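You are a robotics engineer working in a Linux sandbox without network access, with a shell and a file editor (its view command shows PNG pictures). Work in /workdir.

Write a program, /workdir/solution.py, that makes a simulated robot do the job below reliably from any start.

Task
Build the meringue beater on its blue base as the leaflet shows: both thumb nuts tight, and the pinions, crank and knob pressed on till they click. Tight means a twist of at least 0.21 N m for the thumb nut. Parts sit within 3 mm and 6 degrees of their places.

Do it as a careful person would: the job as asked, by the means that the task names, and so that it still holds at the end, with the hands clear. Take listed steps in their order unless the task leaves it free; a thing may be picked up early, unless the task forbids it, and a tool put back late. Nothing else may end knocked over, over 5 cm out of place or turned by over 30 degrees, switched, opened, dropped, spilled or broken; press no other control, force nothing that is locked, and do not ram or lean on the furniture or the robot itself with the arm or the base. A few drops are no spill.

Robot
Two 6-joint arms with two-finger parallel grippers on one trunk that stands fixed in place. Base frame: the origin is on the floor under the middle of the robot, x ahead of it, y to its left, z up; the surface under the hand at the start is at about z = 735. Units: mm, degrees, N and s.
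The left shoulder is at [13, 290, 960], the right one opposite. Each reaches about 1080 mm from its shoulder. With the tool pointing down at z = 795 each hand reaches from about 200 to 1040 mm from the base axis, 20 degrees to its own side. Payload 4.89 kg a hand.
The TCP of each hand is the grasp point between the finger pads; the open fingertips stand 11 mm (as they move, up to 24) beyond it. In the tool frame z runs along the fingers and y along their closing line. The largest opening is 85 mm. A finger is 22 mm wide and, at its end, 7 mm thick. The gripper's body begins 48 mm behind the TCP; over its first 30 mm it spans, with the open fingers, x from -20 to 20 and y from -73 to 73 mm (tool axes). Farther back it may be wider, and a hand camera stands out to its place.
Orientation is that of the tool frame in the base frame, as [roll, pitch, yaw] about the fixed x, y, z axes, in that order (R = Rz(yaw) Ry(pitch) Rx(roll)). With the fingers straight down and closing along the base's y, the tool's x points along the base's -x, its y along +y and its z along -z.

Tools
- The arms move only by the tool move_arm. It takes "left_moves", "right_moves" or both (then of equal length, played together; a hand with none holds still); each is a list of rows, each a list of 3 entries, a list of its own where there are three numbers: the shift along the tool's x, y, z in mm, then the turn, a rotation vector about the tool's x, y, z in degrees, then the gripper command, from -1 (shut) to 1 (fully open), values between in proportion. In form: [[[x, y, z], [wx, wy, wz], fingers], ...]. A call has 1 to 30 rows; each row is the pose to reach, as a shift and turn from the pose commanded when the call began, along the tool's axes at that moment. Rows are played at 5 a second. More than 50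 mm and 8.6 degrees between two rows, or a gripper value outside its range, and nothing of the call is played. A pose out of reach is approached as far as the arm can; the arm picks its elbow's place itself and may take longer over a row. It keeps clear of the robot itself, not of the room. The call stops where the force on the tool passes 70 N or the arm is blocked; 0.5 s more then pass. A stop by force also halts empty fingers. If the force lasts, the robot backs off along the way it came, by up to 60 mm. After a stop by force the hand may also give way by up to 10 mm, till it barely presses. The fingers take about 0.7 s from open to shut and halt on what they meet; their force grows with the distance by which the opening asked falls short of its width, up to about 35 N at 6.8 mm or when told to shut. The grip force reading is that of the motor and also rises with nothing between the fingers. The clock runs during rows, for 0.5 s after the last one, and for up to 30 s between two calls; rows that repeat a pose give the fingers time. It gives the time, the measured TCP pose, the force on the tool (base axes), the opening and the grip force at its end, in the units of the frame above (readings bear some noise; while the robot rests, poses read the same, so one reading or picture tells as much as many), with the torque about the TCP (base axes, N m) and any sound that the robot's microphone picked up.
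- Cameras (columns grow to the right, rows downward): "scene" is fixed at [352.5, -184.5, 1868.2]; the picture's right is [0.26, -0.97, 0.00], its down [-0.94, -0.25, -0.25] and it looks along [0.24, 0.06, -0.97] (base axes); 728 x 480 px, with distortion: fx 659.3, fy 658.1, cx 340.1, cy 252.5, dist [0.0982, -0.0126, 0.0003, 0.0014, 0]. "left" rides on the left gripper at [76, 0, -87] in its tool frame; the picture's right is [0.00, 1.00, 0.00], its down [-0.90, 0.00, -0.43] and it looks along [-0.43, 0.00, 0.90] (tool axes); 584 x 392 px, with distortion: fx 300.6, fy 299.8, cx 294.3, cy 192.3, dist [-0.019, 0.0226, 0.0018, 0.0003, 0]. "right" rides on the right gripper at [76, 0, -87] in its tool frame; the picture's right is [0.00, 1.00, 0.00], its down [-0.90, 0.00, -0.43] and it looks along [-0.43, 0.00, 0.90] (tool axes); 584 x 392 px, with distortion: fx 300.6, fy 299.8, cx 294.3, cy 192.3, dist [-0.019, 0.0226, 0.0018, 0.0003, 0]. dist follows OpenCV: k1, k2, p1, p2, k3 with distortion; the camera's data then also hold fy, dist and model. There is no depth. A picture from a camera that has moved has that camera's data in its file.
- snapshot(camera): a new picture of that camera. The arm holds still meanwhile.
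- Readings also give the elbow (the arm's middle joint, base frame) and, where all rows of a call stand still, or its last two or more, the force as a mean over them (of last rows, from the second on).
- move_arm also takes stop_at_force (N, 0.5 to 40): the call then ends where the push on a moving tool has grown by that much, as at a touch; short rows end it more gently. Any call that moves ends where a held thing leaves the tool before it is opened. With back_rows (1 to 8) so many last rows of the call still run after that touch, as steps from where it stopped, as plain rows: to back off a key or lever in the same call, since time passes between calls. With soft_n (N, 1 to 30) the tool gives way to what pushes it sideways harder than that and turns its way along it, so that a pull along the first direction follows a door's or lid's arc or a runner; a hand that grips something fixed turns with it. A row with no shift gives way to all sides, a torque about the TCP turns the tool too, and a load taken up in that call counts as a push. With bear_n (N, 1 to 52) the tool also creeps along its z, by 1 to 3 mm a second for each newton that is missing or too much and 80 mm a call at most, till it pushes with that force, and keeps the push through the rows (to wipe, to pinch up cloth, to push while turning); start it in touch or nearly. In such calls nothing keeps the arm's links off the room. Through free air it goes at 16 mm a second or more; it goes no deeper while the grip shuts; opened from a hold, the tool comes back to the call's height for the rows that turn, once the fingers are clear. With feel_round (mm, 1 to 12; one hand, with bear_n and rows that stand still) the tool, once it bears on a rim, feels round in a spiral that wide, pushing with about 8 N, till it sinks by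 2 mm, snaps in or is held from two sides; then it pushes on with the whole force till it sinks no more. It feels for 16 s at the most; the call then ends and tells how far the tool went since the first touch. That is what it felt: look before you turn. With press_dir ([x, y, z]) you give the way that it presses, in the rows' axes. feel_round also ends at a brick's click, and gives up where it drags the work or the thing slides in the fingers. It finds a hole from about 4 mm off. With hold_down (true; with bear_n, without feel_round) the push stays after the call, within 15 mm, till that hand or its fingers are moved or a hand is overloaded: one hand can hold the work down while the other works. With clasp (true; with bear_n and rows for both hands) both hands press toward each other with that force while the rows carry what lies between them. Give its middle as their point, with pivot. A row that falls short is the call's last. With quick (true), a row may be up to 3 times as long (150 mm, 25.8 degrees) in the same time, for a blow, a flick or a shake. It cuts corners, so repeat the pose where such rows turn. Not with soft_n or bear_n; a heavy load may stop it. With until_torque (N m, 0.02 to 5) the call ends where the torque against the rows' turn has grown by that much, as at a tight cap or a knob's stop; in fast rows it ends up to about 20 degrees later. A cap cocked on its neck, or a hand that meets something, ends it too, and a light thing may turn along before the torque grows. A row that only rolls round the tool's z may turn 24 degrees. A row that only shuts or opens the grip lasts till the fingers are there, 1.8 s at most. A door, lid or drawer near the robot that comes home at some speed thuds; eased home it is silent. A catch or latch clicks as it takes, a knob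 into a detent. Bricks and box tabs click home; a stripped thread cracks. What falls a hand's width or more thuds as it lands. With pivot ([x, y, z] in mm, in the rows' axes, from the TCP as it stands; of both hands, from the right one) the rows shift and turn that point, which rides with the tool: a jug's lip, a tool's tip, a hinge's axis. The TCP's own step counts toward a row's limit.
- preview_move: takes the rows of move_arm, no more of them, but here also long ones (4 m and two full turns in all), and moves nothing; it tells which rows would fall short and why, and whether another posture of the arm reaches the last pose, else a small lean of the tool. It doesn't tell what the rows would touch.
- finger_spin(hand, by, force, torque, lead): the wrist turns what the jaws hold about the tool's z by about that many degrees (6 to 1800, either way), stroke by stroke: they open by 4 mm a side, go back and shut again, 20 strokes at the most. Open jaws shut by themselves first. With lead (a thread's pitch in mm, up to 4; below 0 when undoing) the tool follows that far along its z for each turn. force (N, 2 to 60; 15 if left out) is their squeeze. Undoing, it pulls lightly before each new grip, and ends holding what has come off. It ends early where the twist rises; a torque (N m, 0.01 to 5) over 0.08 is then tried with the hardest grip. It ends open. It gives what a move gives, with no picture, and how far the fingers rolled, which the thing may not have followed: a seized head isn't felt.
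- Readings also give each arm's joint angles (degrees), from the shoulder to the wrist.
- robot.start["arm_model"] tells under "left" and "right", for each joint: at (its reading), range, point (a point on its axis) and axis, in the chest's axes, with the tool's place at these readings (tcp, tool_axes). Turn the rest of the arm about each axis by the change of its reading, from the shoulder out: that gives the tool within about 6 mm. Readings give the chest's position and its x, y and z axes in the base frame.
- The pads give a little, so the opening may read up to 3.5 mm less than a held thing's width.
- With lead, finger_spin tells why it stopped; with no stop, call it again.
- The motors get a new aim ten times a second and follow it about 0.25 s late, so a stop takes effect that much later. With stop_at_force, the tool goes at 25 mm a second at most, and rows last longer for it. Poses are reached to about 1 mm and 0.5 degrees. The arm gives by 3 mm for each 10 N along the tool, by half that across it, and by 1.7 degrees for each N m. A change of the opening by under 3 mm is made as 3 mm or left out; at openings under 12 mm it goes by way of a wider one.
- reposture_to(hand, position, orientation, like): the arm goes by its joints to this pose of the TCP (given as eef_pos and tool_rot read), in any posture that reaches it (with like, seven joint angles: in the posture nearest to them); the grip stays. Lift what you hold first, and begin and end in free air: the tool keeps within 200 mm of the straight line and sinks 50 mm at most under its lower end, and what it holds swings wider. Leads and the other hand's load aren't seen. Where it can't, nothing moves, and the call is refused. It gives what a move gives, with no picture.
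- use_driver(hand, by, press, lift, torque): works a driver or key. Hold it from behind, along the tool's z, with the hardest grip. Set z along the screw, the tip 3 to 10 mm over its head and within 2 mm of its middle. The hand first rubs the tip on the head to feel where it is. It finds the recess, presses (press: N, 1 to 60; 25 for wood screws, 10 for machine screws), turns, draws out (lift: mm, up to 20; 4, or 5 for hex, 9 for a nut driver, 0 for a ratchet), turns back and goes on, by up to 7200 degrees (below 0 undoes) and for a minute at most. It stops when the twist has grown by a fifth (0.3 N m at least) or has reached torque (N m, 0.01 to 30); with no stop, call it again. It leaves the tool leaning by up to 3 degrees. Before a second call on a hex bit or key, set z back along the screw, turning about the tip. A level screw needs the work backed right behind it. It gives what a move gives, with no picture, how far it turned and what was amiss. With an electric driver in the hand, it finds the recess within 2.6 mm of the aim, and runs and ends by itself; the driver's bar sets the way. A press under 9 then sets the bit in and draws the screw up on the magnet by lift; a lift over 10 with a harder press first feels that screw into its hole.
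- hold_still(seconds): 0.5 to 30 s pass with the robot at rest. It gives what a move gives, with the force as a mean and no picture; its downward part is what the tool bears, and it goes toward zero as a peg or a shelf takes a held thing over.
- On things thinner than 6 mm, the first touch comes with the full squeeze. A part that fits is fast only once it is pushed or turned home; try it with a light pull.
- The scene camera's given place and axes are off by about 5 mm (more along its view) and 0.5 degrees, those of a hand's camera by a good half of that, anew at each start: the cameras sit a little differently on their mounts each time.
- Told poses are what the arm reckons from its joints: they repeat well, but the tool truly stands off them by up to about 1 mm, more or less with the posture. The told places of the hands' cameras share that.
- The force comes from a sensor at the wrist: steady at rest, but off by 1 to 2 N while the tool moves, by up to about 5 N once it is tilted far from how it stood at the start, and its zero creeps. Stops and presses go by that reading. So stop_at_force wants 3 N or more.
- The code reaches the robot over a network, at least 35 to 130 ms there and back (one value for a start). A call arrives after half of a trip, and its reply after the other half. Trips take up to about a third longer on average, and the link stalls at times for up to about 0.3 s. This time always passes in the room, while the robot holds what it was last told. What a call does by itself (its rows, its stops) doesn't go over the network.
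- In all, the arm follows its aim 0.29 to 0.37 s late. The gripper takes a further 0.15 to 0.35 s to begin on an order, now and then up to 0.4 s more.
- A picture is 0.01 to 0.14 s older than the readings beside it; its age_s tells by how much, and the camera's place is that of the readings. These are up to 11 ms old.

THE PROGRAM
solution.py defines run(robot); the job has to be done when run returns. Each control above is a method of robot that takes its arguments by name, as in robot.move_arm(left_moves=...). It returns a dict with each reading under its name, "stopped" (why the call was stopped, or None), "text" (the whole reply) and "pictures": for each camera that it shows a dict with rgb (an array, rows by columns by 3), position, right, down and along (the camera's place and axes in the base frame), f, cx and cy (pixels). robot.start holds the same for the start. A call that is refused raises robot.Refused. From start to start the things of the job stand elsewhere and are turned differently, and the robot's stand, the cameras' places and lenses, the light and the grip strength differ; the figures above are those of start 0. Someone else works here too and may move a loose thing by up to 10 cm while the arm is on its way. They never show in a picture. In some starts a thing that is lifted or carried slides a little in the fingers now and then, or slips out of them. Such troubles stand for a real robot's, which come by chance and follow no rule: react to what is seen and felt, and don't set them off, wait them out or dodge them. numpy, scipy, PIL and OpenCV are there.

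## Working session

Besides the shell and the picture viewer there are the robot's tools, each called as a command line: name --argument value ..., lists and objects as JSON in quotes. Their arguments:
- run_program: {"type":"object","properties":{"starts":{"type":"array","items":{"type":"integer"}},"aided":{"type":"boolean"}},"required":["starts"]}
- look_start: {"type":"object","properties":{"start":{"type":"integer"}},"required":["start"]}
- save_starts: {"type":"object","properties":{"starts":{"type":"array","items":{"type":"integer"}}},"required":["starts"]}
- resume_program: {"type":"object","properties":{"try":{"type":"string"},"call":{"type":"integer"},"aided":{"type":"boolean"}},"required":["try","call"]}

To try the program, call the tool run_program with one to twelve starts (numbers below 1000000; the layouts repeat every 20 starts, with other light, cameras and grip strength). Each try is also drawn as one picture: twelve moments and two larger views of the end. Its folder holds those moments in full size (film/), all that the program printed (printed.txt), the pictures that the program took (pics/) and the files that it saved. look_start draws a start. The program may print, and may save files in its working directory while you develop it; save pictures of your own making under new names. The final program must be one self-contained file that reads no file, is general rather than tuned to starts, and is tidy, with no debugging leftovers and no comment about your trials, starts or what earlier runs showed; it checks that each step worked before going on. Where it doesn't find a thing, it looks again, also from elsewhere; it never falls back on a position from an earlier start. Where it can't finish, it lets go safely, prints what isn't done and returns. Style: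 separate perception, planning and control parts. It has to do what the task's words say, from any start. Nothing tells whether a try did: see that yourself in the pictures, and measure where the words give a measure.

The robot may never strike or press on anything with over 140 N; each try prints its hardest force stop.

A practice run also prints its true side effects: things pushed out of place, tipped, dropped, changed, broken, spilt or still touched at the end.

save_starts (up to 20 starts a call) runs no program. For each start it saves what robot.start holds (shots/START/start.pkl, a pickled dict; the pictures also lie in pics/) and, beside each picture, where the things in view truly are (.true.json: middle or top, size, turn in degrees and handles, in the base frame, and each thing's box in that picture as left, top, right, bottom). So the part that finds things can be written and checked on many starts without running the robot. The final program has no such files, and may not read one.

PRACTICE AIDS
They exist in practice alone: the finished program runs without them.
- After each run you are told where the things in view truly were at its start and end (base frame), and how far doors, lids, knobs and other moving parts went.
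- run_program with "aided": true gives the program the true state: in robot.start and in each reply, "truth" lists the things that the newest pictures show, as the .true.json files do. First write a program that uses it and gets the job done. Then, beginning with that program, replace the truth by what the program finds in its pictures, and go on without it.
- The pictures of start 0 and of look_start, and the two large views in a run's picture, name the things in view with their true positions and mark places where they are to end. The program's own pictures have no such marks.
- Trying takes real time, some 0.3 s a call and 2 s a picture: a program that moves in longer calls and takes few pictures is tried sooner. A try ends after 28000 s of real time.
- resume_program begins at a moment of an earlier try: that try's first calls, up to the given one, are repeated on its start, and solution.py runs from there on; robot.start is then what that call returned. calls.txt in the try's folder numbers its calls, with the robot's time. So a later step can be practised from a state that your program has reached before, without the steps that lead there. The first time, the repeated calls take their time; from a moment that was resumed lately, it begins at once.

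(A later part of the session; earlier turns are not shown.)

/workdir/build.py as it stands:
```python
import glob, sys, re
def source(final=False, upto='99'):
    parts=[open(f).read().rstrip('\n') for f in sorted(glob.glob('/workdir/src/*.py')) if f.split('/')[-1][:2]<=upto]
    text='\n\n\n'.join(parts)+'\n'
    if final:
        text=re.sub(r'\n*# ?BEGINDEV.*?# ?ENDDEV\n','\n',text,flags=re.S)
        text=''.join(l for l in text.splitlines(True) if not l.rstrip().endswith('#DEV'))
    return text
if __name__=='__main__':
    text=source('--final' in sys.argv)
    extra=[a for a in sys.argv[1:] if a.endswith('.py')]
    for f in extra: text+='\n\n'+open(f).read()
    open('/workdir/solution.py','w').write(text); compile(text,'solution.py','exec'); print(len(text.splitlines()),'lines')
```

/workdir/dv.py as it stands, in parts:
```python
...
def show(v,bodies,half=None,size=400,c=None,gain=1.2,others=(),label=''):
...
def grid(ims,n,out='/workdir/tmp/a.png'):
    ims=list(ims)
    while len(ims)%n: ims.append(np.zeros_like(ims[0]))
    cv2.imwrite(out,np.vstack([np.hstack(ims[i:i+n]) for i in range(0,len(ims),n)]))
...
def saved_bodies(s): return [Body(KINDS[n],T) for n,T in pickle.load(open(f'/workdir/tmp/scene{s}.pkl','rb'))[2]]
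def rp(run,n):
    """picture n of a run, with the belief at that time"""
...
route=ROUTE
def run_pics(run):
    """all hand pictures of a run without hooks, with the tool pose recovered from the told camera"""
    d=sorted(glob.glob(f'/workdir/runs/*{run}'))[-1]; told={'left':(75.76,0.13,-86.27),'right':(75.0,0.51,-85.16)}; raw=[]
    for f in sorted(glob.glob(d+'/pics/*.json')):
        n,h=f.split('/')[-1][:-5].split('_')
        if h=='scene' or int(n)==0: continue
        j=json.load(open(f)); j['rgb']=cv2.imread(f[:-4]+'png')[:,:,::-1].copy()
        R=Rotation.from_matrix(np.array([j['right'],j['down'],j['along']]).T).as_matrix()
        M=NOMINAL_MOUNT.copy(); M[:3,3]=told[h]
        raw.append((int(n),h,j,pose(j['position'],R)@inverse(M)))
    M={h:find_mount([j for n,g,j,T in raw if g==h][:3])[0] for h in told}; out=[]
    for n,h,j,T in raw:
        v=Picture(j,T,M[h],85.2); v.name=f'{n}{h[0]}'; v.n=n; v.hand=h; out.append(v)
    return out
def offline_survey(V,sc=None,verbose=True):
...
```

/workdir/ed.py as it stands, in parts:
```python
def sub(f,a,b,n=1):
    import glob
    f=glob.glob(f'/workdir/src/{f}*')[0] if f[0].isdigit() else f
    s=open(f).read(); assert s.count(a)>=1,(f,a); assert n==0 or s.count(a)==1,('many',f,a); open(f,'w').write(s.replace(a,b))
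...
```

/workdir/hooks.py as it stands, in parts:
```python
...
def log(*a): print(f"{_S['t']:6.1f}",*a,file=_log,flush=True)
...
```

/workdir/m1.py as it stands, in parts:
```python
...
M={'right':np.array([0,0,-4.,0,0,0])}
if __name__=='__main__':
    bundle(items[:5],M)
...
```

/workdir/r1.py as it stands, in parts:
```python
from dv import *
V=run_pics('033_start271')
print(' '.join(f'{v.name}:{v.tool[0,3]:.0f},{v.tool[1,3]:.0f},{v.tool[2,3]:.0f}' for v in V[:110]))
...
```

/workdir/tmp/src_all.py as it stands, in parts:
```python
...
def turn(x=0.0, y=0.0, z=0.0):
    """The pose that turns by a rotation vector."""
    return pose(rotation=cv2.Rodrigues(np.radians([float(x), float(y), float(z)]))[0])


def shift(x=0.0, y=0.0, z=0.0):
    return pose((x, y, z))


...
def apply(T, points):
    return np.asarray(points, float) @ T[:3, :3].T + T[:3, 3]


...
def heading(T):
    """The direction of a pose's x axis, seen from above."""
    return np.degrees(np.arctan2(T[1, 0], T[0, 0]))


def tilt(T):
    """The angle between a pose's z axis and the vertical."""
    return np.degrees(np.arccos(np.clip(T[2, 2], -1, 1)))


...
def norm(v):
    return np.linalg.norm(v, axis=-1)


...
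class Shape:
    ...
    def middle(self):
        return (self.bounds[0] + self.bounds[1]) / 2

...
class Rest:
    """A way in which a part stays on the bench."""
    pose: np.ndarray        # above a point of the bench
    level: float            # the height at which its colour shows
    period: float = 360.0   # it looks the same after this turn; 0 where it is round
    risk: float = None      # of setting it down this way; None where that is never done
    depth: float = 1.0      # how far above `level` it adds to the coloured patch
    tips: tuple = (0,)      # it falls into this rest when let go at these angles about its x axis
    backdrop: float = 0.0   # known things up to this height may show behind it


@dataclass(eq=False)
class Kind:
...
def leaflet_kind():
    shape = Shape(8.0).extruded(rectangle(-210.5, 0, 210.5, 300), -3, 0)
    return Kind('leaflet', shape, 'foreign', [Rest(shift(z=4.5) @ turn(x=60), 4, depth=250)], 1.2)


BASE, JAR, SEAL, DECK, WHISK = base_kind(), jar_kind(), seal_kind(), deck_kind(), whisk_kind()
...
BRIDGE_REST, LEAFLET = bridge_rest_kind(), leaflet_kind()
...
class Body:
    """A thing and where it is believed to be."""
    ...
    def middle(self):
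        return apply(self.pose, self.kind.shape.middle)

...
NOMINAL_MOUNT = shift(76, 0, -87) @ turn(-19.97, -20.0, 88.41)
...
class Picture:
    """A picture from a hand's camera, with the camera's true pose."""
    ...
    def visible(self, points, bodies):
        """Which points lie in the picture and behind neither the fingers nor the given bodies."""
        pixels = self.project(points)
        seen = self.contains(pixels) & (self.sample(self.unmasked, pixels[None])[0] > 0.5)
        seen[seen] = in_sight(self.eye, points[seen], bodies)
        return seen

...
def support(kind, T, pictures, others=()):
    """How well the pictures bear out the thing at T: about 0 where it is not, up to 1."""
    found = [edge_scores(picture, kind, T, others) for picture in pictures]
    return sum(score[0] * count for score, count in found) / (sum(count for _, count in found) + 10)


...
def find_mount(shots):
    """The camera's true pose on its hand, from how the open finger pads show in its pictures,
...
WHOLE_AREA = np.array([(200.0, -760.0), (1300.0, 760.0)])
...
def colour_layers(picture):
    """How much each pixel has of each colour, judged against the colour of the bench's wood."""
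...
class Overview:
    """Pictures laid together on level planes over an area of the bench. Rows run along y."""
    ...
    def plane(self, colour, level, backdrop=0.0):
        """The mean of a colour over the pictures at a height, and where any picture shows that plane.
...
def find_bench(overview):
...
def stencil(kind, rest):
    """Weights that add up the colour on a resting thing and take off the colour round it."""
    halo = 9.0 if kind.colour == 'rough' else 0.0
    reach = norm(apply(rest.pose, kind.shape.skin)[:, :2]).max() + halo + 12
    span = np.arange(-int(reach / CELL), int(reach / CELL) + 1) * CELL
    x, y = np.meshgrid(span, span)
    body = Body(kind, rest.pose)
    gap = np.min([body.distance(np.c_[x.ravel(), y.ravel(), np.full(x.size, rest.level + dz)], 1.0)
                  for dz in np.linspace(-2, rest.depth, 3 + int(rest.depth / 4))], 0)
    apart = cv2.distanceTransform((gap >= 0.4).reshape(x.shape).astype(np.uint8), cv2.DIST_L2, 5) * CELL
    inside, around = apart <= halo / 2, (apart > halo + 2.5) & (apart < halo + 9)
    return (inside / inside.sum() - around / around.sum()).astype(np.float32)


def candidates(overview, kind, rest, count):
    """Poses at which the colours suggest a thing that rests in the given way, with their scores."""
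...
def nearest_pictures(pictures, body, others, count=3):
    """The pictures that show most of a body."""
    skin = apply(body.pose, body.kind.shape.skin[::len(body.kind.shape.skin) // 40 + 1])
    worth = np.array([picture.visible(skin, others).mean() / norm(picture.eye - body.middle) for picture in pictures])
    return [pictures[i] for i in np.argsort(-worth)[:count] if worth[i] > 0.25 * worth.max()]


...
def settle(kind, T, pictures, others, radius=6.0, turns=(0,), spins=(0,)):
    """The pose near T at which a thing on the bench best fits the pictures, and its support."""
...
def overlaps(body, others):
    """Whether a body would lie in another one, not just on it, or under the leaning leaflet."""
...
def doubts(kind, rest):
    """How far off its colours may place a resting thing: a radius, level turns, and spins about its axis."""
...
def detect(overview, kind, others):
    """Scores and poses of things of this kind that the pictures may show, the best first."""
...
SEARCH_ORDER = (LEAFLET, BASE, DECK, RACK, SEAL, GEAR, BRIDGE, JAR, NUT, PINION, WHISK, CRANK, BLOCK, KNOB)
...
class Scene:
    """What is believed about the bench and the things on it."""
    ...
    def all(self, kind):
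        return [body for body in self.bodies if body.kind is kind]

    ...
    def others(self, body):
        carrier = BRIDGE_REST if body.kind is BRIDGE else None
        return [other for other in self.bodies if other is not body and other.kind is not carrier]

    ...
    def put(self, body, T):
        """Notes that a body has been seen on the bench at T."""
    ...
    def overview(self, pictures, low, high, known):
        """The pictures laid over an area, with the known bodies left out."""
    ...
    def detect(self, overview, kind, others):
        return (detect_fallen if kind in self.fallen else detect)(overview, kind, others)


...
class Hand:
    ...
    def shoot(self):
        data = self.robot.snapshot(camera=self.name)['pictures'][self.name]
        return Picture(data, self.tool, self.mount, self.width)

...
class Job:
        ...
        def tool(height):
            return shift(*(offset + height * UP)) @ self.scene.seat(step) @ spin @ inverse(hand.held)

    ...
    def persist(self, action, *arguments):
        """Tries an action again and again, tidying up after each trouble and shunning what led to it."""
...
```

```bash
cd /workdir && cat > r2.py <<'EOF'
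from dv import *
V=run_pics('033_start271'); N={v.n:v for v in V}
sc=offline_survey(V[:6],verbose=False)
pickle.dump([(b.kind.name,b.pose) for b in sc.bodies],open('tmp/s271.pkl','wb'))
w=[b for b in sc.all(WHISK) if tilt(b.pose)>20][0]
ims=[]
for pair in ((6,8),(28,31),(68,71)):
    P=[N[n] for n in pair]; o=sc.others(w); reach=180
    ov=sc.overview(P,w.middle[:2]-reach,w.middle[:2]+reach,o)
    for rest in WHISK.rests: print([f'{s:.2f}@{Body(WHISK,T).middle[:2].round()}' for s,T in candidates(ov,WHISK,rest,3)])
    print(pair,[f'{s:.2f}/{support(WHISK,T,P,o):.2f}@{Body(WHISK,T).middle[:2].round()}t{tilt(T):.0f}' for s,T in detect(ov,WHISK,o)[:4]])
    v=P[1]; ims+= [v.data['rgb'][::-1,::-1,::-1].copy(), np.repeat((colour_layers(v)['grey']*255).astype(np.uint8)[::-1,::-1,None],3,2)]
grid(ims,2)
EOF
python3 r2.py | head -c 4000
```

```text
['0.88@[798. 286.]', '0.44@[694. 218.]', '0.35@[908. 234.]']
['0.48@[786. 216.]', '0.36@[784. 214.]', '0.29@[706. 214.]']
['0.48@[786. 216.]', '0.36@[784. 214.]', '0.30@[704. 220.]']
(6, 8) ['1.00/0.51@[787. 215.]t88', '0.99/0.52@[787. 215.]t88', '0.52/0.09@[688. 224.]t0', '0.46/0.10@[789. 218.]t97']
['0.94@[798. 288.]', '0.34@[888. 242.]', '0.26@[896. 218.]']
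['0.55@[786. 216.]', '0.37@[786. 214.]', '0.25@[706. 214.]']
['0.54@[786. 216.]', '0.36@[786. 214.]', '0.25@[706. 214.]']
(28, 31) ['1.16/0.62@[787. 217.]t88', '1.16/0.61@[787. 216.]t88', '0.99/0.61@[787. 216.]t88', '0.98/0.62@[787. 216.]t88']
['0.95@[798. 286.]', '0.41@[744.  36.]', '0.33@[908. 252.]']
['0.47@[782. 216.]', '0.37@[778. 218.]', '0.28@[702. 210.]']
['0.47@[784. 216.]', '0.36@[782. 218.]', '0.29@[704. 204.]']
(68, 71) ['1.11/0.64@[787. 217.]t87', '1.11/0.64@[787. 217.]t87', '0.52/0.10@[750.  36.]t0', '0.43/0.06@[773. 216.]t86']
```

View /workdir/tmp/a.png

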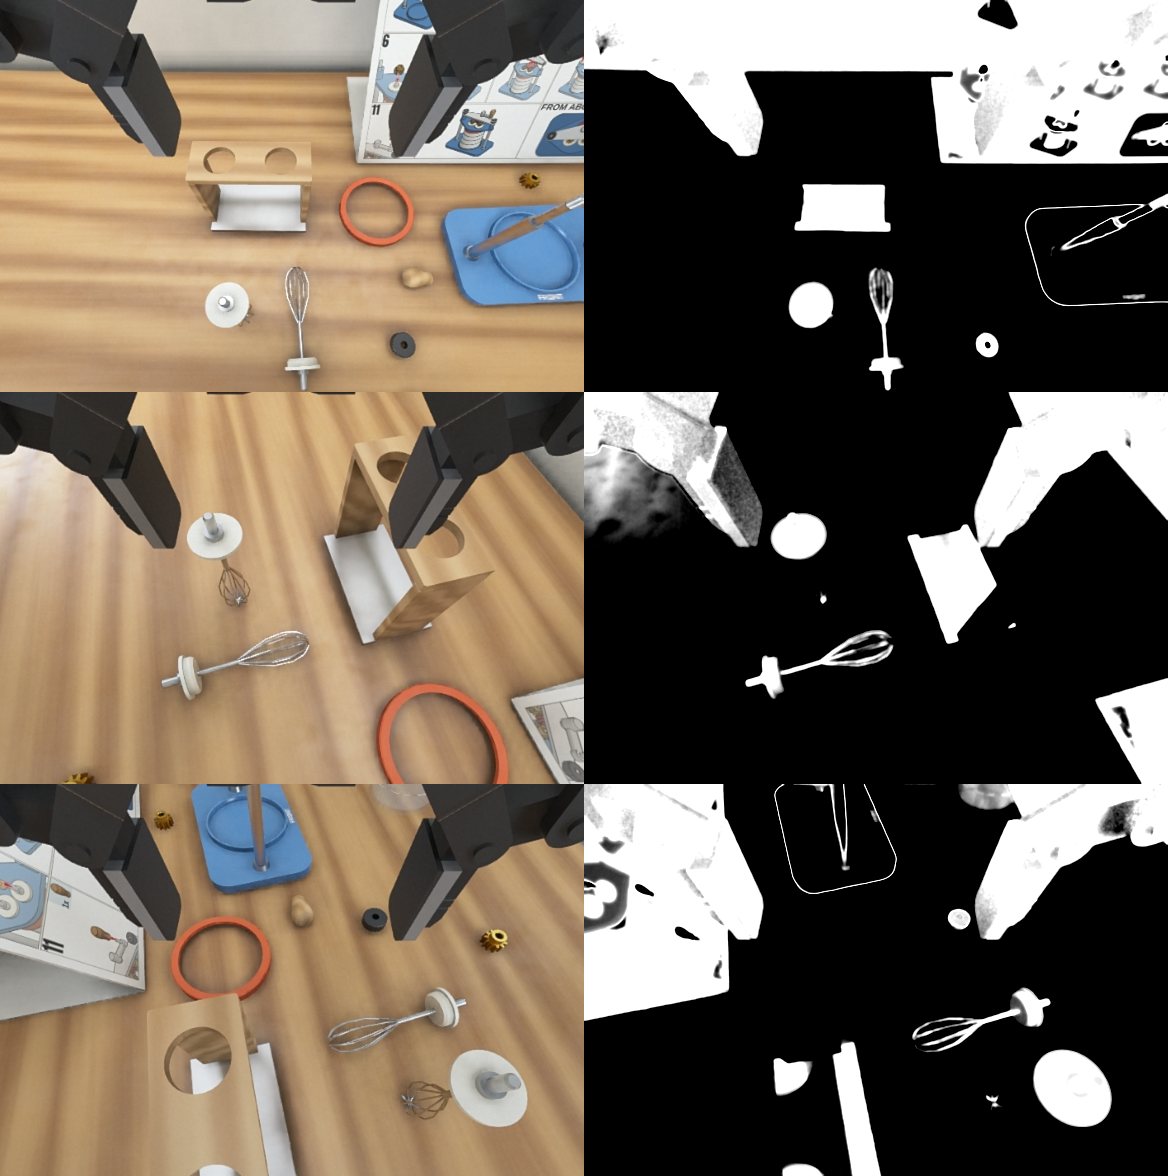

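```bash
cd /workdir && cat > r3.py <<'EOF'
from dv import *
import sys
V=run_pics(sys.argv[1])
sight=(turn(y=10)@NOMINAL_MOUNT)[:3,2]
out=[]
for v in V:
    if abs(v.tool[2,3]-1060)<3 and abs(abs(v.tool[1,3])-230)<3: out.append('S'); continue
    e=apply(v.tool,NOMINAL_MOUNT[:3,3]); d=v.tool[:3,:3]@sight
    out.append(f'{v.name}:{(e+230*d).round().astype(int).tolist()}'.replace(' ',''))
print(' '.join(out[:int(sys.argv[2])]))
EOF
python3 r3.py 033_start271 130 | head -c 4000
```

```text
S S S S S S 22r:[971,-264,805] 24r:[973,-263,806] 28l:[816,223,812] 31l:[831,202,813] S S S S S S 57r:[820,-295,806] 59r:[822,-295,805] 68l:[896,223,805] 71l:[897,223,804] 76l:[835,-72,917] 78l:[857,-113,927] 82l:[897,-207,727] 97l:[812,-82,916] 99l:[832,-124,928] 102l:[824,-82,916] 104l:[843,-122,926] 108l:[872,-57,726] 120l:[799,-82,917] 122l:[818,-123,927] 128r:[635,-131,791] 130r:[635,-132,790] 134r:[586,-124,770] 143r:[804,-114,915] 146r:[803,-114,738] 153r:[804,-114,786] 160l:[949,103,725] 162l:[947,95,725] 166l:[910,65,687] 172l:[819,-151,834] 175l:[821,-149,763] 181l:[811,-136,813] 188r:[846,-123,810] 195r:[846,-123,802] 198r:[851,-111,866] 200r:[853,-110,866] 202r:[931,-330,772] 204r:[940,-324,774] 207r:[916,-325,686] 214r:[826,-111,843] 216r:[826,-112,821] 225r:[827,-112,818] 232l:[803,288,788] 234l:[797,282,789] 237l:[798,286,809] 246l:[833,-93,955] 248l:[852,-103,898] 255l:[841,-91,833] S S S S S S 275r:[766,-330,806] 277r:[767,-330,805] 279r:[826,-327,805] 281r:[826,-328,804] S S S S S S S S S S S S 319r:[825,-295,806] 321r:[825,-294,805] 327l:[896,224,804] 329l:[897,224,805] S S S S S S 349r:[767,-329,805] 351r:[766,-329,805] 353r:[826,-328,806] 355r:[827,-327,805] S S S S S S S S S S S S 399r:[825,-293,805] 401r:[826,-293,805] 407l:[895,223,805] 409l:[897,222,805] S S S S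 S S 429r:[766,-329,806] 431r:[766,-330,804] 433r:[826,-326,806] 435r:[826,-325,805] S S S S S S S S S S
```

```bash
cd /workdir && cat short.py; cat > only_survey.py <<'EOF'
def _only(self):
    self.persist(self.take_stock)
    for b in self.scene.bodies: log('BODY',b.kind.name,b.middle,f't{tilt(b.pose):.0f}')
    self.hands[0].shoot()
Job.build=_only
Job.stand_clear=lambda self: None
EOF
python3 build.py hooks.py only_survey.py
```

```text
def _build(j):
    j.persist(j.take_stock); j.persist(j.bring_within_reach)
    for step in STEPS[:3]: j.persist(j.fit_part, step); j.done.append(step)
Job.build=_build
2670 lines
```

run_program --starts '[271]' --aided true

```text
start 271: the program ran to its end; ended at 129 s after 58 calls; force stops 0; side effects: none; picture: runs/034_start271/film.png
truly, at the start (base frame, mm): beater base middle [878.0, -99.0, 829.0], turned -87.0 degrees; beater jar middle [635.0, -132.0, 791.0], turned -174.0 degrees; jar seal middle [942.0, 101.0, 741.0], turned -171.0 degrees; gear deck middle [942.0, -329.0, 752.0], turned -97.0 degrees; beater whisk middle [787.0, 216.0, 753.0], turned 112.0 degrees; beater whisk middle [798.0, 286.0, 805.0], turned -138.0 degrees; red drive gear middle [637.0, -1.0, 763.0], turned -57.0 degrees; gear bridge middle [831.0, -340.0, 754.0], turned -90.0 degrees; brass pinion middle [639.0, 148.0, 743.0], turned 159.0 degrees; brass pinion middle [993.0, -144.0, 743.0], turned -116.0 degrees; thumb nut middle [763.0, 92.0, 743.0], turned -98.0 degrees; thumb nut middle [690.0, 87.0, 743.0], turned 24.0 degrees; beater crank middle [724.0, -364.0, 744.0], turned -45.0 degrees; wooden crank knob middle [843.0, 61.0, 746.0], turned -91.0 degrees; gear block middle [737.0, -275.0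, 744.0], turned -90.0 degrees; bridge rest middle [825.0, -340.0, 743.0], turned -90.0 degrees
truly, at the end (base frame, mm): beater base middle [878.0, -99.0, 829.0], turned -87.0 degrees; beater jar middle [635.0, -132.0, 791.0], turned -174.0 degrees; jar seal middle [942.0, 101.0, 741.0], turned -171.0 degrees; gear deck middle [942.0, -329.0, 752.0], turned -97.0 degrees; beater whisk middle [787.0, 216.0, 753.0], turned 112.0 degrees; beater whisk middle [798.0, 286.0, 805.0], turned -138.0 degrees; red drive gear middle [637.0, -1.0, 763.0], turned -57.0 degrees; gear bridge middle [831.0, -340.0, 754.0], turned -90.0 degrees; brass pinion middle [639.0, 148.0, 743.0], turned 159.0 degrees; brass pinion middle [993.0, -144.0, 743.0], turned -116.0 degrees; thumb nut middle [763.0, 92.0, 743.0], turned -98.0 degrees; thumb nut middle [690.0, 87.0, 743.0], turned 24.0 degrees; beater crank middle [724.0, -364.0, 744.0], turned -45.0 degrees; wooden crank knob middle [843.0, 61.0, 746.0], turned -91.0 degrees; whisk rack middle [948.0, 272.0, 800.0], turned -91.0 degrees; leaflet middle [1122.0, -90.0, 868.0], turned -90.0 degrees
Not done: jar, seal, deck, left whisk, right whisk, left pinion, right pinion, drive gear, bridge, left thumb nut, right thumb nut, crank, knob.
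sim 127s cpu 42s pics 21
```

```bash
cd /workdir && cp tmp/final_a.py solution.py && cut -c1-170 runs/034_start271/log.txt
```

```text
   9.3 mount left [ 73.9  -1.6 -86.8] 0.99
  13.5    OFF [ 1.   3.2 -1. ] [ 309.   446.8 1081. ] 15 time: 13.5|left_eef_pos: [309.0, 446.8, 1081.0]|left_tool_rot: [-179.8, -0.2, -179.6]|left_ft_force: [0.2, 0.5, 0
  22.0 mount right [ 77.1  -1.9 -84.2] 0.96
  22.0    p5 detect leaflet 0.78/0.32@1235,-243t60 0.69/0.23@909,-196t60 0.64/0.15@911,-189t60
  22.0 TROUBLE no camera gets a view of the leaflet
  22.0    p5 detect base 1.58/0.77@879,-100t0 0.66/0.22@928,-341t0 0.64/0.15@875,-45t0
  22.0    p5 detect deck 1.64/0.81@943,-329t0 1.05/0.49@943,-329t0
  22.0    p5 detect rack 1.45/0.60@948,272t0 0.88/0.41@1064,53t0 0.70/0.21@948,239t0
  22.0    p5 detect seal 1.63/0.82@942,101t0
  22.0    p5 detect gear 0.95/0.20@637,-2t0 0.88/0.17@636,-1t32 0.84/0.14@637,1t32
  22.0    p5 detect bridge 1.77/0.88@831,-340t0 1.11/0.47@833,-341t0 1.06/0.49@831,-340t0
  22.0    p5 detect jar 0.75/0.36@635,-132t0
  22.0    p5 detect nut 1.62/0.82@763,93t0 1.61/0.78@690,87t0 0.89/0.37@707,-345t0
  22.0    p5 detect pinion 0.98/0.20@993,-145t0 0.88/0.21@639,148t0
  22.0    p5 detect whisk 1.59/0.71@798,287t0 0.62/0.15@972,-264t0 0.51/0.04@1016,-223t93
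  49.5    p7 detect whisk 0.68/0.11@862,-255t0 0.62/0.16@1018,-96t92 0.51/0.09@1021,-105t81
  49.5    p7 detect whisk 0.65/0.25@1054,-254t93 0.60/0.14@1063,-174t91 0.53/0.12@1063,-185t93
  49.5    p7 detect crank 1.21/0.41@725,-363t90 0.95/0.27@729,-356t0 0.85/0.22@729,-362t0
  49.5    p7 detect block 1.88/0.78@738,-275t0 1.13/0.20@1051,-279t0 1.04/0.08@1106,-293t0
  49.5    p7 detect knob 0.69/0.19@835,219t81 0.68/0.19@834,220t81 0.62/-0.05@1142,-651t0
  68.0    OFF [ 0.5 -0.4  3.8] [830.8 220.9 943.9] 16 time: 68.0|left_eef_pos: [830.8, 220.9, 943.9]|left_tool_rot: [179.8, -0.6, 165.6]|left_ft_force: [-0.2, 0.3, 0.3]|l
  73.4    p9 detect knob 0.82/0.27@841,218t82 0.81/0.25@837,218t81 0.66/0.17@839,220t0
  82.5 mount left [ 73.9  -1.6 -86.8] 0.99
  95.9 mount right [ 77.1  -1.9 -84.2] 0.97
  95.9    p15 detect leaflet 1.42/0.87@1102,-90t60 0.77/0.22@1093,-99t60 0.65/0.20@1242,-242t60
  95.9    p15 detect whisk 0.70/0.20@821,-295t0 0.60/0.13@825,-272t0 0.59/0.17@895,222t0
 106.9    p17 detect whisk 0.34/0.20@659,-100t92 0.33/0.07@832,-353t0 0.33/0.23@657,-106t86
 106.9    p17 detect whisk 0.33/0.07@832,-353t0 0.31/0.09@810,-303t0 0.29/0.06@801,-277t0
 126.7    p19 detect whisk 0.48/0.12@1054,164t0 0.46/0.08@748,36t0 0.45/0.12@916,254t0
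 126.7    p19 detect whisk 0.45/0.12@916,254t0 0.40/0.17@952,234t0 0.39/0.19@816,227t98
 126.7 front -0.49
 126.7 BODY base [878.7 -99.7 830.3] t0
 126.7 BODY deck [ 943.1 -328.9  751.8] t0
 126.7 BODY rack [948.3 272.  799.9] t0
 126.7 BODY seal [941.8 101.  740.6] t0
 126.7 BODY gear [637.2  -1.5 762.8] t0
 126.7 BODY bridge [ 831.3 -339.9  753.8] t0
 126.7 BODY bridge rest [ 825.6 -339.9  742.8] t0
 126.7 BODY jar [ 634.7 -131.9  790.9] t0
 126.7 BODY nut [762.8  92.7 742.8] t0
 126.7 BODY nut [689.9  86.8 742.9] t0
 126.7 BODY pinion [ 992.7 -144.6  743. ] t0
 126.7 BODY pinion [638.6 147.7 743. ] t0
 126.7 BODY whisk [797.9 286.7 805.2] t0
 126.7 BODY crank [ 725.1 -363.5  744. ] t90
 126.7 BODY block [ 737.6 -275.1  743.9] t0
 126.7 BODY knob [840.6 217.8 746.5] t82
 126.7 BODY leaflet [1101.9  -90.2  868.6] t60
 126.7 END
```

```bash
cd /workdir && cat > r4.py <<'EOF'
from dv import *
V=[rp('034_start271',n) for n in range(6)]
M={h:find_mount([v.data for v in V if v.hand==h])[0] for h in ('left','right')}
V=[Picture(v.data,v.tool,M[v.hand],v.opening) for v in V]
for W in (V,run_pics('033_start271')[:6]):
    sc=Scene(); sc.bench=find_bench(Overview(W,*WHOLE_AREA)); print(sc.bench)
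    ov=sc.overview(W,*WHOLE_AREA,[])
    for s,T in candidates(ov,LEAFLET,LEAFLET.rests[0],6):
        P=nearest_pictures(W,Body(LEAFLET,T),[]); b,T2=settle(LEAFLET,T,P,[],*doubts(LEAFLET,LEAFLET.rests[0]))
        print(f'{s:.2f}',Body(LEAFLET,T).middle,f'{heading(T):.0f} -> {b:.2f}',Body(LEAFLET,T2).middle,f'{heading(T2):.1f}')
print(doubts(LEAFLET,LEAFLET.rests[0]))
pl=ov.plane('foreign',4)[0]; st=stencil(LEAFLET,LEAFLET.rests[0]); st=np.sign(st)*.5+.5
im=np.zeros((max(pl.shape[0],st.shape[0]),pl.shape[1]+st.shape[1])); im[:pl.shape[0],:pl.shape[1]]=pl; im[:st.shape[0],pl.shape[1]:]=st
cv2.imwrite('tmp/a.png',(im*255).astype(np.uint8))
EOF
python3 r4.py | head -c 4000
```

```text
Bench(low=array([ 425., -679.]), high=array([1233.,  739.]))
0.49 [ 916.03 -189.54  868.65] -76 -> 0.15 [ 910.84 -189.36  868.66] -77.8
0.49 [ 911.97 -190.46  868.65] 104 -> 0.19 [ 909.28 -196.17  868.66] 103.1
0.46 [877.75 -16.66 868.65] 92 -> 0.16 [881.   -24.61 868.66] 90.5
0.46 [882.25 -17.34 868.65] -88 -> 0.17 [878.82 -12.43 868.63] -86.2
0.46 [1231.32 -251.89  868.65] -4 -> 0.32 [1234.56 -242.56  868.66] -5.0
0.46 [1091.75  -90.66  868.65] 92 -> 0.18 [1097.57  -93.17  868.66] 93.6
Bench(low=array([ 425., -679.]), high=array([1235.,  741.]))
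0.49 [ 911.97 -190.46  868.65] 104 -> 0.18 [ 905.6  -191.99  868.65] 102.3
0.49 [ 916.03 -187.54  868.65] -76 -> 0.14 [ 910.56 -187.47  868.64] -77.4
0.46 [1096.25  -91.34  868.65] -88 -> 0.90 [1102.45  -90.47  868.67] -89.8
0.46 [1091.75  -90.66  868.65] 92 -> 0.17 [1098.33  -93.58  868.66] 93.8
0.46 [877.75 -16.66 868.65] 92 -> 0.15 [881.36 -24.27 868.67] 90.2
0.46 [882.25 -17.34 868.65] -88 -> 0.18 [883.74 -15.42 868.64] -85.6
(6, array([-1.69, -0.85,  0.  ,  0.85,  1.69]), (0,))
```

View /workdir/tmp/a.png

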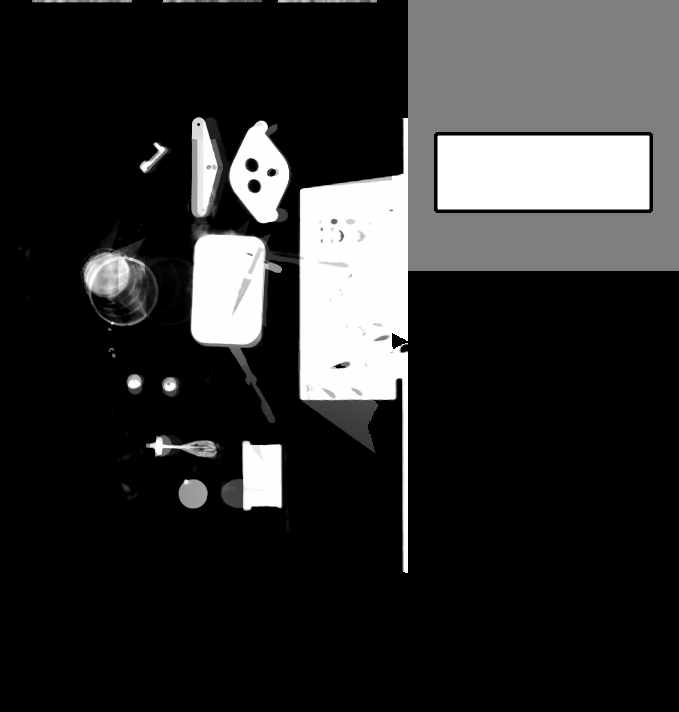

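```bash
cd /workdir && nproc && cat ed.py && python3 - <<'EOF'
from ed import *
sub('20',"""    backdrop: float = 0.0   # known things up to this height may show behind it
""","""    backdrop: float = 0.0   # known things up to this height may show behind it
    contrast: float = 1.0   # how much its colour counts against it where it shows round it
""")
sub('20',"""    return Kind('leaflet', shape, 'foreign', [Rest(shift(z=4.5) @ turn(x=60), 4, depth=250)], 1.2)""",
"""    return Kind('leaflet', shape, 'foreign', [Rest(shift(z=4.5) @ turn(x=60), 4, depth=250, contrast=0.55)], 1.3)""")
sub('35',"(inside / inside.sum() - around / around.sum())","(inside / inside.sum() - rest.contrast * around / around.sum())")
EOF
cat > mg.py <<'EOF'
"""mg.py [kinds...] : detection margins on the first survey of all recorded runs"""
from dv import *
import sys, multiprocessing as mp
def one(d):
    s=int(d.split('start')[1]); truth=saved_bodies(s%20)
    V=run_pics(d.split('/')[-1],6); sc=Scene(); sc.bench=find_bench(Overview(V,*WHOLE_AREA)); out={}
    for k in SEARCH_ORDER:
        mine=[b for b in truth if b.kind is k]
        if len(sys.argv)>1 and k.name not in sys.argv:
            for b in mine: sc.put(b,b.pose)
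            continue
        r=sc.detect(sc.overview(V,*WHOLE_AREA,sc.bodies),k,sc.bodies)
        good=lambda T,b: norm(Body(k,T).middle-b.middle)<7 and abs(tilt(T)-tilt(b.pose))<15
        tr=[max([(x,T) for x,T in r if good(T,b)] or [(0,b.pose)],key=lambda o:o[0]) for b in mine]
        for b,(x,T) in zip(mine,tr): sc.put(Body(k,T),T)
        out[k.name]=(min(x for x,_ in tr),max([x for x,T in r if not overlaps(Body(k,T),sc.bodies)]+[0]))
    return s,out
if __name__=='__main__':
    D={}
    for d in sorted(glob.glob('runs/0[23]*_start*')):
        if int(d[5:8])>=22 and len(glob.glob(d+'/pics/*.json'))>9: D[d.split('start')[1]]=d
    with mp.Pool(os.cpu_count()) as p: R=p.map(one,list(D.values()),1)
    print(len(R),'surveys')
    for k in SEARCH_ORDER:
        if k.name in R[0][1]:
            print(f'{k.name:8s} sure {k.sure} true med {np.median([o[k.name][0] for s,o in R]):.2f} low',' '.join(f'{o[k.name][0]:.2f}({s})' for s,o in sorted(R,key=lambda r:r[1][k.name][0])[:6]),'| false',' '.join(f'{o[k.name][1]:.2f}/{o[k.name][0]:.2f}({s})' for s,o in sorted(R,key=lambda r:-r[1][k.name][1])[:4]))
EOF
sed -i 's/^def run_pics(run):/def run_pics(run,limit=999):/; s/        if h==.scene. or int(n)==0: continue/        if h=="scene" or int(n)==0 or len(raw)>=limit: continue/' dv.py
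time python3 mg.py | head -c 5000
```

```text
2
def sub(f,a,b,n=1):
    import glob
    f=glob.glob(f'/workdir/src/{f}*')[0] if f[0].isdigit() else f
    s=open(f).read(); assert s.count(a)>=1,(f,a); assert n==0 or s.count(a)==1,('many',f,a); open(f,'w').write(s.replace(a,b))
def between(f,a,b,new):
    """replace from the start of a up to (not including) b; b=None: to the end"""
    import glob
    f=glob.glob(f'/workdir/src/{f}*')[0] if f[0].isdigit() else f
    s=open(f).read(); i=s.index(a); j=len(s) if b is None else s.index(b,i+1); open(f,'w').write(s[:i]+new+s[j:])
28 surveys
leaflet  sure 1.3 true med 1.60 low 1.55(273) 1.56(265) 1.57(223) 1.57(267) 1.57(268) 1.57(239) | false 1.31/1.57(223) 1.30/1.59(222) 1.29/1.59(261) 1.27/1.59(251)
base     sure 1.15 true med 1.60 low 1.53(267) 1.55(273) 1.55(266) 1.55(222) 1.56(234) 1.57(238) | false 0.68/1.60(241) 0.66/1.60(261) 0.66/1.58(278) 0.65/1.57(245)
deck     sure 1.15 true med 1.63 low 1.51(265) 1.53(273) 1.55(266) 1.56(238) 1.56(268) 1.57(222) | false 0.00/1.57(222) 0.00/1.64(223) 0.00/1.67(230) 0.00/1.61(231)
rack     sure 0.95 true med 1.29 low 1.09(266) 1.10(264) 1.17(235) 1.20(267) 1.21(236) 1.22(258) | false 0.62/1.52(239) 0.60/1.23(278) 0.60/1.32(265) 0.60/1.34(245)
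seal     sure 1.05 true med 1.60 low 1.40(265) 1.41(245) 1.45(235) 1.47(248) 1.49(273) 1.49(268) | false 0.00/1.56(222) 0.00/1.67(223) 0.00/1.66(230) 0.00/1.66(231)
gear     sure 0.6 true med 0.96 low 0.63(223) 0.89(238) 0.89(236) 0.90(248) 0.91(278) 0.91(264) | false 0.75/0.99(239) 0.75/0.94(237) 0.69/1.06(262) 0.60/0.93(267)
bridge   sure 1.25 true med 1.77 low 1.65(223) 1.74(222) 1.75(235) 1.75(278) 1.75(251) 1.75(263) | false 0.85/1.78(241) 0.71/1.78(267) 0.00/1.74(222) 0.00/1.65(223)
jar      sure 0.52 true med 0.81 low 0.60(245) 0.63(273) 0.65(265) 0.66(223) 0.66(262) 0.66(264) | false 0.00/0.92(222) 0.00/0.66(223) 0.00/0.95(230) 0.00/0.82(231)
nut      sure 1.15 true med 1.52 low 1.30(237) 1.43(278) 1.45(267) 1.46(260) 1.47(222) 1.47(258) | false 0.99/1.30(237) 0.98/1.61(239) 0.96/1.60(251) 0.94/1.53(231)
pinion   sure 0.6 true med 0.96 low 0.43(264) 0.63(267) 0.70(245) 0.76(278) 0.77(273) 0.82(251) | false 0.21/0.43(264) 0.00/1.04(222) 0.00/0.96(223) 0.00/1.13(230)
whisk    sure 0.95 true med 1.49 low 0.59(265) 0.64(245) 0.93(273) 0.93(260) 0.97(271) 0.99(251) | false 0.90/0.59(265) 0.79/1.52(267) 0.74/1.02(261) 0.73/1.08(241)
crank    sure 1.2 true med 1.22 low 0.00(264) 0.00(273) 0.98(236) 1.17(268) 1.17(262) 1.18(231) | false 1.19/0.00(273) 1.18/0.00(264) 0.00/1.23(222) 0.00/1.20(223)
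block    sure 1.15 true med 1.74 low 1.54(266) 1.54(245) 1.58(273) 1.60(238) 1.63(278) 1.63(235) | false 0.69/1.63(278) 0.65/1.54(245) 0.64/1.60(238) 0.63/1.67(258)
knob     sure 0.9 true med 0.88 low 0.65(278) 0.75(258) 0.77(264) 0.79(238) 0.80(273) 0.81(230) | false 0.82/0.84(265) 0.75/0.81(245) 0.74/0.80(273) 0.68/0.77(264)
real	7m32.731s
user	14m11.451s
sys	0m7.647s
```

```bash
cd /workdir && python3 r3.py 033_start265 40 | head -c 1500; sed -n 30,62p runs/033_start265/calls.txt | tr '\n' ';'; cat > r5.py <<'EOF'
from dv import *
V=run_pics('033_start265',40)
J=Body(JAR,shift(590,196,735))
V=[v for v in V if v.n>45 and v.visible(J.middle[None],[])[0]][:4]
ims=[]
for layer in ('rgb','glass','foreign'):
    for v in V:
        w=copy(v); w.data=dict(v.data)
        if layer!='rgb': w.data['rgb']=np.repeat((colour_layers(v)[layer]*255).astype(np.uint8)[...,None],3,2)
        ims.append(show(w,[],110,290,c=(590,196,785),gain=1))
grid(ims,4)
EOF
python3 r5.py; sed -n 95,243p src/10_geometry.py
```

```text
S S S S S S 26l:[846,32,818] 29l:[861,62,819] 32l:[669,91,746] 34l:[669,92,746] 37l:[646,318,790] 39l:[646,317,790] 43l:[603,294,771] 55l:[653,307,790] 58l:[653,306,790] 60l:[636,310,859] 63l:[658,288,858] S S S S S S S S S S S S S S S S S S S S S S S
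30 94.8 s move_arm;31 94.8 s snapshot;32 97.2 s move_arm;33 99.6 s move_arm;34 99.7 s snapshot;35 102.4 s move_arm;36 104.8 s move_arm;37 106.7 s move_arm;38 109.1 s move_arm;39 112.0 s move_arm;40 113.9 s move_arm;41 116.9 s move_arm;42 119.1 s move_arm;43 119.2 s snapshot;44 123.5 s move_arm;45 123.5 s snapshot;46 128.9 s move_arm;47 129.0 s snapshot;48 133.3 s move_arm;49 133.4 s snapshot;50 137.3 s move_arm;51 137.4 s snapshot;52 139.8 s move_arm;53 139.9 s snapshot;54 142.1 s move_arm;55 142.2 s snapshot;56 146.5 s move_arm;57 147.7 s move_arm;58 148.6 s move_arm;59 151.2 s move_arm;60 151.3 s snapshot;61 153.7 s move_arm;62 153.8 s snapshot;    run = np.r_[0, np.cumsum(norm(sides))]
    count = max(int(round(run[-1] / spacing)), 12)
    at = (np.arange(count) + 0.5) * run[-1] / count
    side = np.searchsorted(run, at) - 1
    along = unit(sides[side])
    return closed[side] + along * (at - run[side])[:, None], along


class Field:
    """The signed distance to a flat figure, tabulated on a grid."""

    def __init__(self, outline, holes=()):
        self.cell = max(0.2, np.ptp(outline, axis=0).max() / 600)
        self.corner = outline.min(0) - 6
        self.size = np.ceil((outline.max(0) + 6 - self.corner) / self.cell).astype(int)
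        inside = np.zeros(self.size[::-1], np.uint8)
        for figure, value in [(outline, 1)] + [(hole, 0) for hole in holes]:
            grid = np.round((figure - self.corner) / self.cell * 16).astype(np.int32)
            cv2.fillPoly(inside, [grid], value, shift=4)
        outward = cv2.distanceTransform(1 - inside, cv2.DIST_L2, 5)
        inward = cv2.distanceTransform(inside, cv2.DIST_L2, 5)
        self.table = (outward - np.maximum(inward - 1, 0)) * self.cell

    def __call__(self, u, v):
        u, v = (u - self.corner[0]) / self.cell, (v - self.corner[1]) / self.cell
        i, j = np.clip(u, 0, self.size[0] - 1), np.clip(v, 0, self.size[1] - 1)
        du, dv = np.abs(u - i) * self.cell, np.abs(v - j) * self.cell
        near = self.table[(j + 0.5).astype(int), (i + 0.5).astype(int)]
        return np.where(du + dv > 0, np.hypot(du, dv) + near * np.where(du * dv > 0, 0.6, 1.0), near)


class Shape:
    """A solid made of turned and of extruded pieces, with the edges that a camera sees of it."""

    def __init__(self, spacing=2.0):
        self.spacing = spacing
        self.pieces = []
        self.cones = []
        self.lumps = []
        self.points = np.zeros((0, 3))
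        self.tangents = np.zeros((0, 3))
        self.skin = np.zeros((0, 3))
        self.ribs = np.zeros((0, 3))    # points of short, vertical edges that show only from the side

    def line(self, outline, z, spacing=None):
        """Adds a closed, level edge."""
        flat, along = resample(outline, spacing or self.spacing)
        self.points = np.vstack([self.points, np.c_[flat, np.full(len(flat), z)]])
        self.tangents = np.vstack([self.tangents, np.c_[along, np.zeros(len(flat))]])
        return self

    def upright(self, x, y, z0, z1):
        """Adds a vertical edge."""
        z = np.arange(z0 + self.spacing / 2, z1, self.spacing)
        self.points = np.vstack([self.points, np.c_[np.full(len(z), x), np.full(len(z), y), z]])
        self.tangents = np.vstack([self.tangents, np.tile(UP, (len(z), 1))])
        return self

    def turned(self, profile, rims=(), sides=True, x=0.0, y=0.0, solid=True):
        """Adds a body of revolution. profile: (radius, z) corners, from the bottom round the
        outside to the top; rims: which of them show as circles; sides: whether its flanks show."""
        profile = np.array(profile, float)
        if solid:
            mirrored = profile.copy()
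            mirrored[profile[:, 0] == 0, 0] = -5
            self.pieces.append((Field(mirrored), (x, y), None))
        for r, z in profile[list(rims)]:
            self.line(circle(x, y, r), z)
        hoops = rings(*profile).reshape(-1, 16, 3) + (x, y, 0)
        if profile[:, 0].min() > 20:
            self.lumps += [hoops[:, [k - 1, k]].reshape(-1, 3) for k in range(16)]
        else:
            self.lumps += [np.vstack(pair) for pair in zip(hoops[:-1], hoops[1:])]
        for (r0, z0), (r1, z1) in zip(profile[:-1], profile[1:]):
            if sides and z1 - z0 >= 2.5:
                self.cones.append((x, y, r0, z0, r1, z1))
            for t in np.linspace(0, 1, int(np.hypot(r1 - r0, z1 - z0) / 6) + 2):
                r, z = r0 + t * (r1 - r0), z0 + t * (z1 - z0)
                ring = circle(x, y, r, int(r) + 4)
                self.skin = np.vstack([self.skin, np.c_[ring, np.full(len(ring), z)]])
        return self

    def extruded(self, outline, z0, z1, holes=(), edges=True, corners=False):
        """Adds a plate with round holes (x, y, radius)."""
        self.pieces.append((Field(outline, [circle(*hole) for hole in holes]), None, (z0, z1)))
        for z in (z0, z1) if edges else ():
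            for figure in [outline] + [circle(*hole) for hole in holes]:
                self.line(figure, z)
        for x, y in outline if corners else ():
            self.upright(x, y, z0, z1)
        rim = np.vstack([resample(outline, 6.0)[0], outline[:4]])
        self.lumps.append(np.vstack([np.c_[rim, np.full(len(rim), z)] for z in (z0, z1)]))
        for z in np.linspace(z0, z1, int((z1 - z0) / 6) + 2):
            self.skin = np.vstack([self.skin, np.c_[rim, np.full(len(rim), z)]])
        return self

    @cached_property
    def bounds(self):
        return self.skin.min(0), self.skin.max(0)

    @cached_property
    def corners(self):
        return np.array(list(product(*np.transpose(self.bounds))))

    @cached_property
    def middle(self):
        return (self.bounds[0] + self.bounds[1]) / 2

    @cached_property
    def size(self):
        return norm(self.bounds[1] - self.bounds[0])

    def distance(self, points, reach=np.inf):
        """The signed distance of points; beyond the given reach, only a lower bound of it."""
        low, high = self.bounds
        result = norm(np.maximum(np.maximum(low - points, points - high), 0))
        near = result <= reach
        x, y, z = points[near].T
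        best = np.full(len(x), np.inf)
        for field, axis, span in self.pieces:
            if axis is not None:
                d = field(np.hypot(x - axis[0], y - axis[1]), z)
            else:
                flat, high = field(x, y), np.maximum(span[0] - z, z - span[1])
                d = np.where((flat > 0) & (high > 0), np.hypot(flat, high), np.maximum(flat, high))
            best = np.minimum(best, d)
        result[near] = best
        return result

    def edges(self, eye):
        """Points and directions of all edges and silhouettes, for an eye in the shape's frame."""
        points, tangents = [self.points], [self.tangents]
        if abs(eye[2]) < norm(eye[:2]):
            points.append(self.ribs)
            tangents.append(np.tile(UP, (len(self.ribs), 1)))
        for x, y, r0, z0, r1, z1 in self.cones:
            dx, dy = eye[0] - x, eye[1] - y
            cosine = (r0 + (r1 - r0) / (z1 - z0) * (eye[2] - z0)) / max(np.hypot(dx, dy), 1e-6)
            if abs(cosine) >= 0.98:
                continue
            count = max(int((z1 - z0) / self.spacing), 1)
            t = ((np.arange(count) + 0.5) / count)[:, None]
            for sign in (-1, 1):
                a = np.arctan2(dy, dx) + sign * np.arccos(cosine)
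                low = np.array([x + r0 * np.cos(a), y + r0 * np.sin(a), z0])
                high = np.array([x + r1 * np.cos(a), y + r1 * np.sin(a), z1])
                points.append(low + t * (high - low))
                tangents.append(np.tile(unit(high - low), (count, 1)))
        return np.vstack(points), np.vstack(tangents)
```

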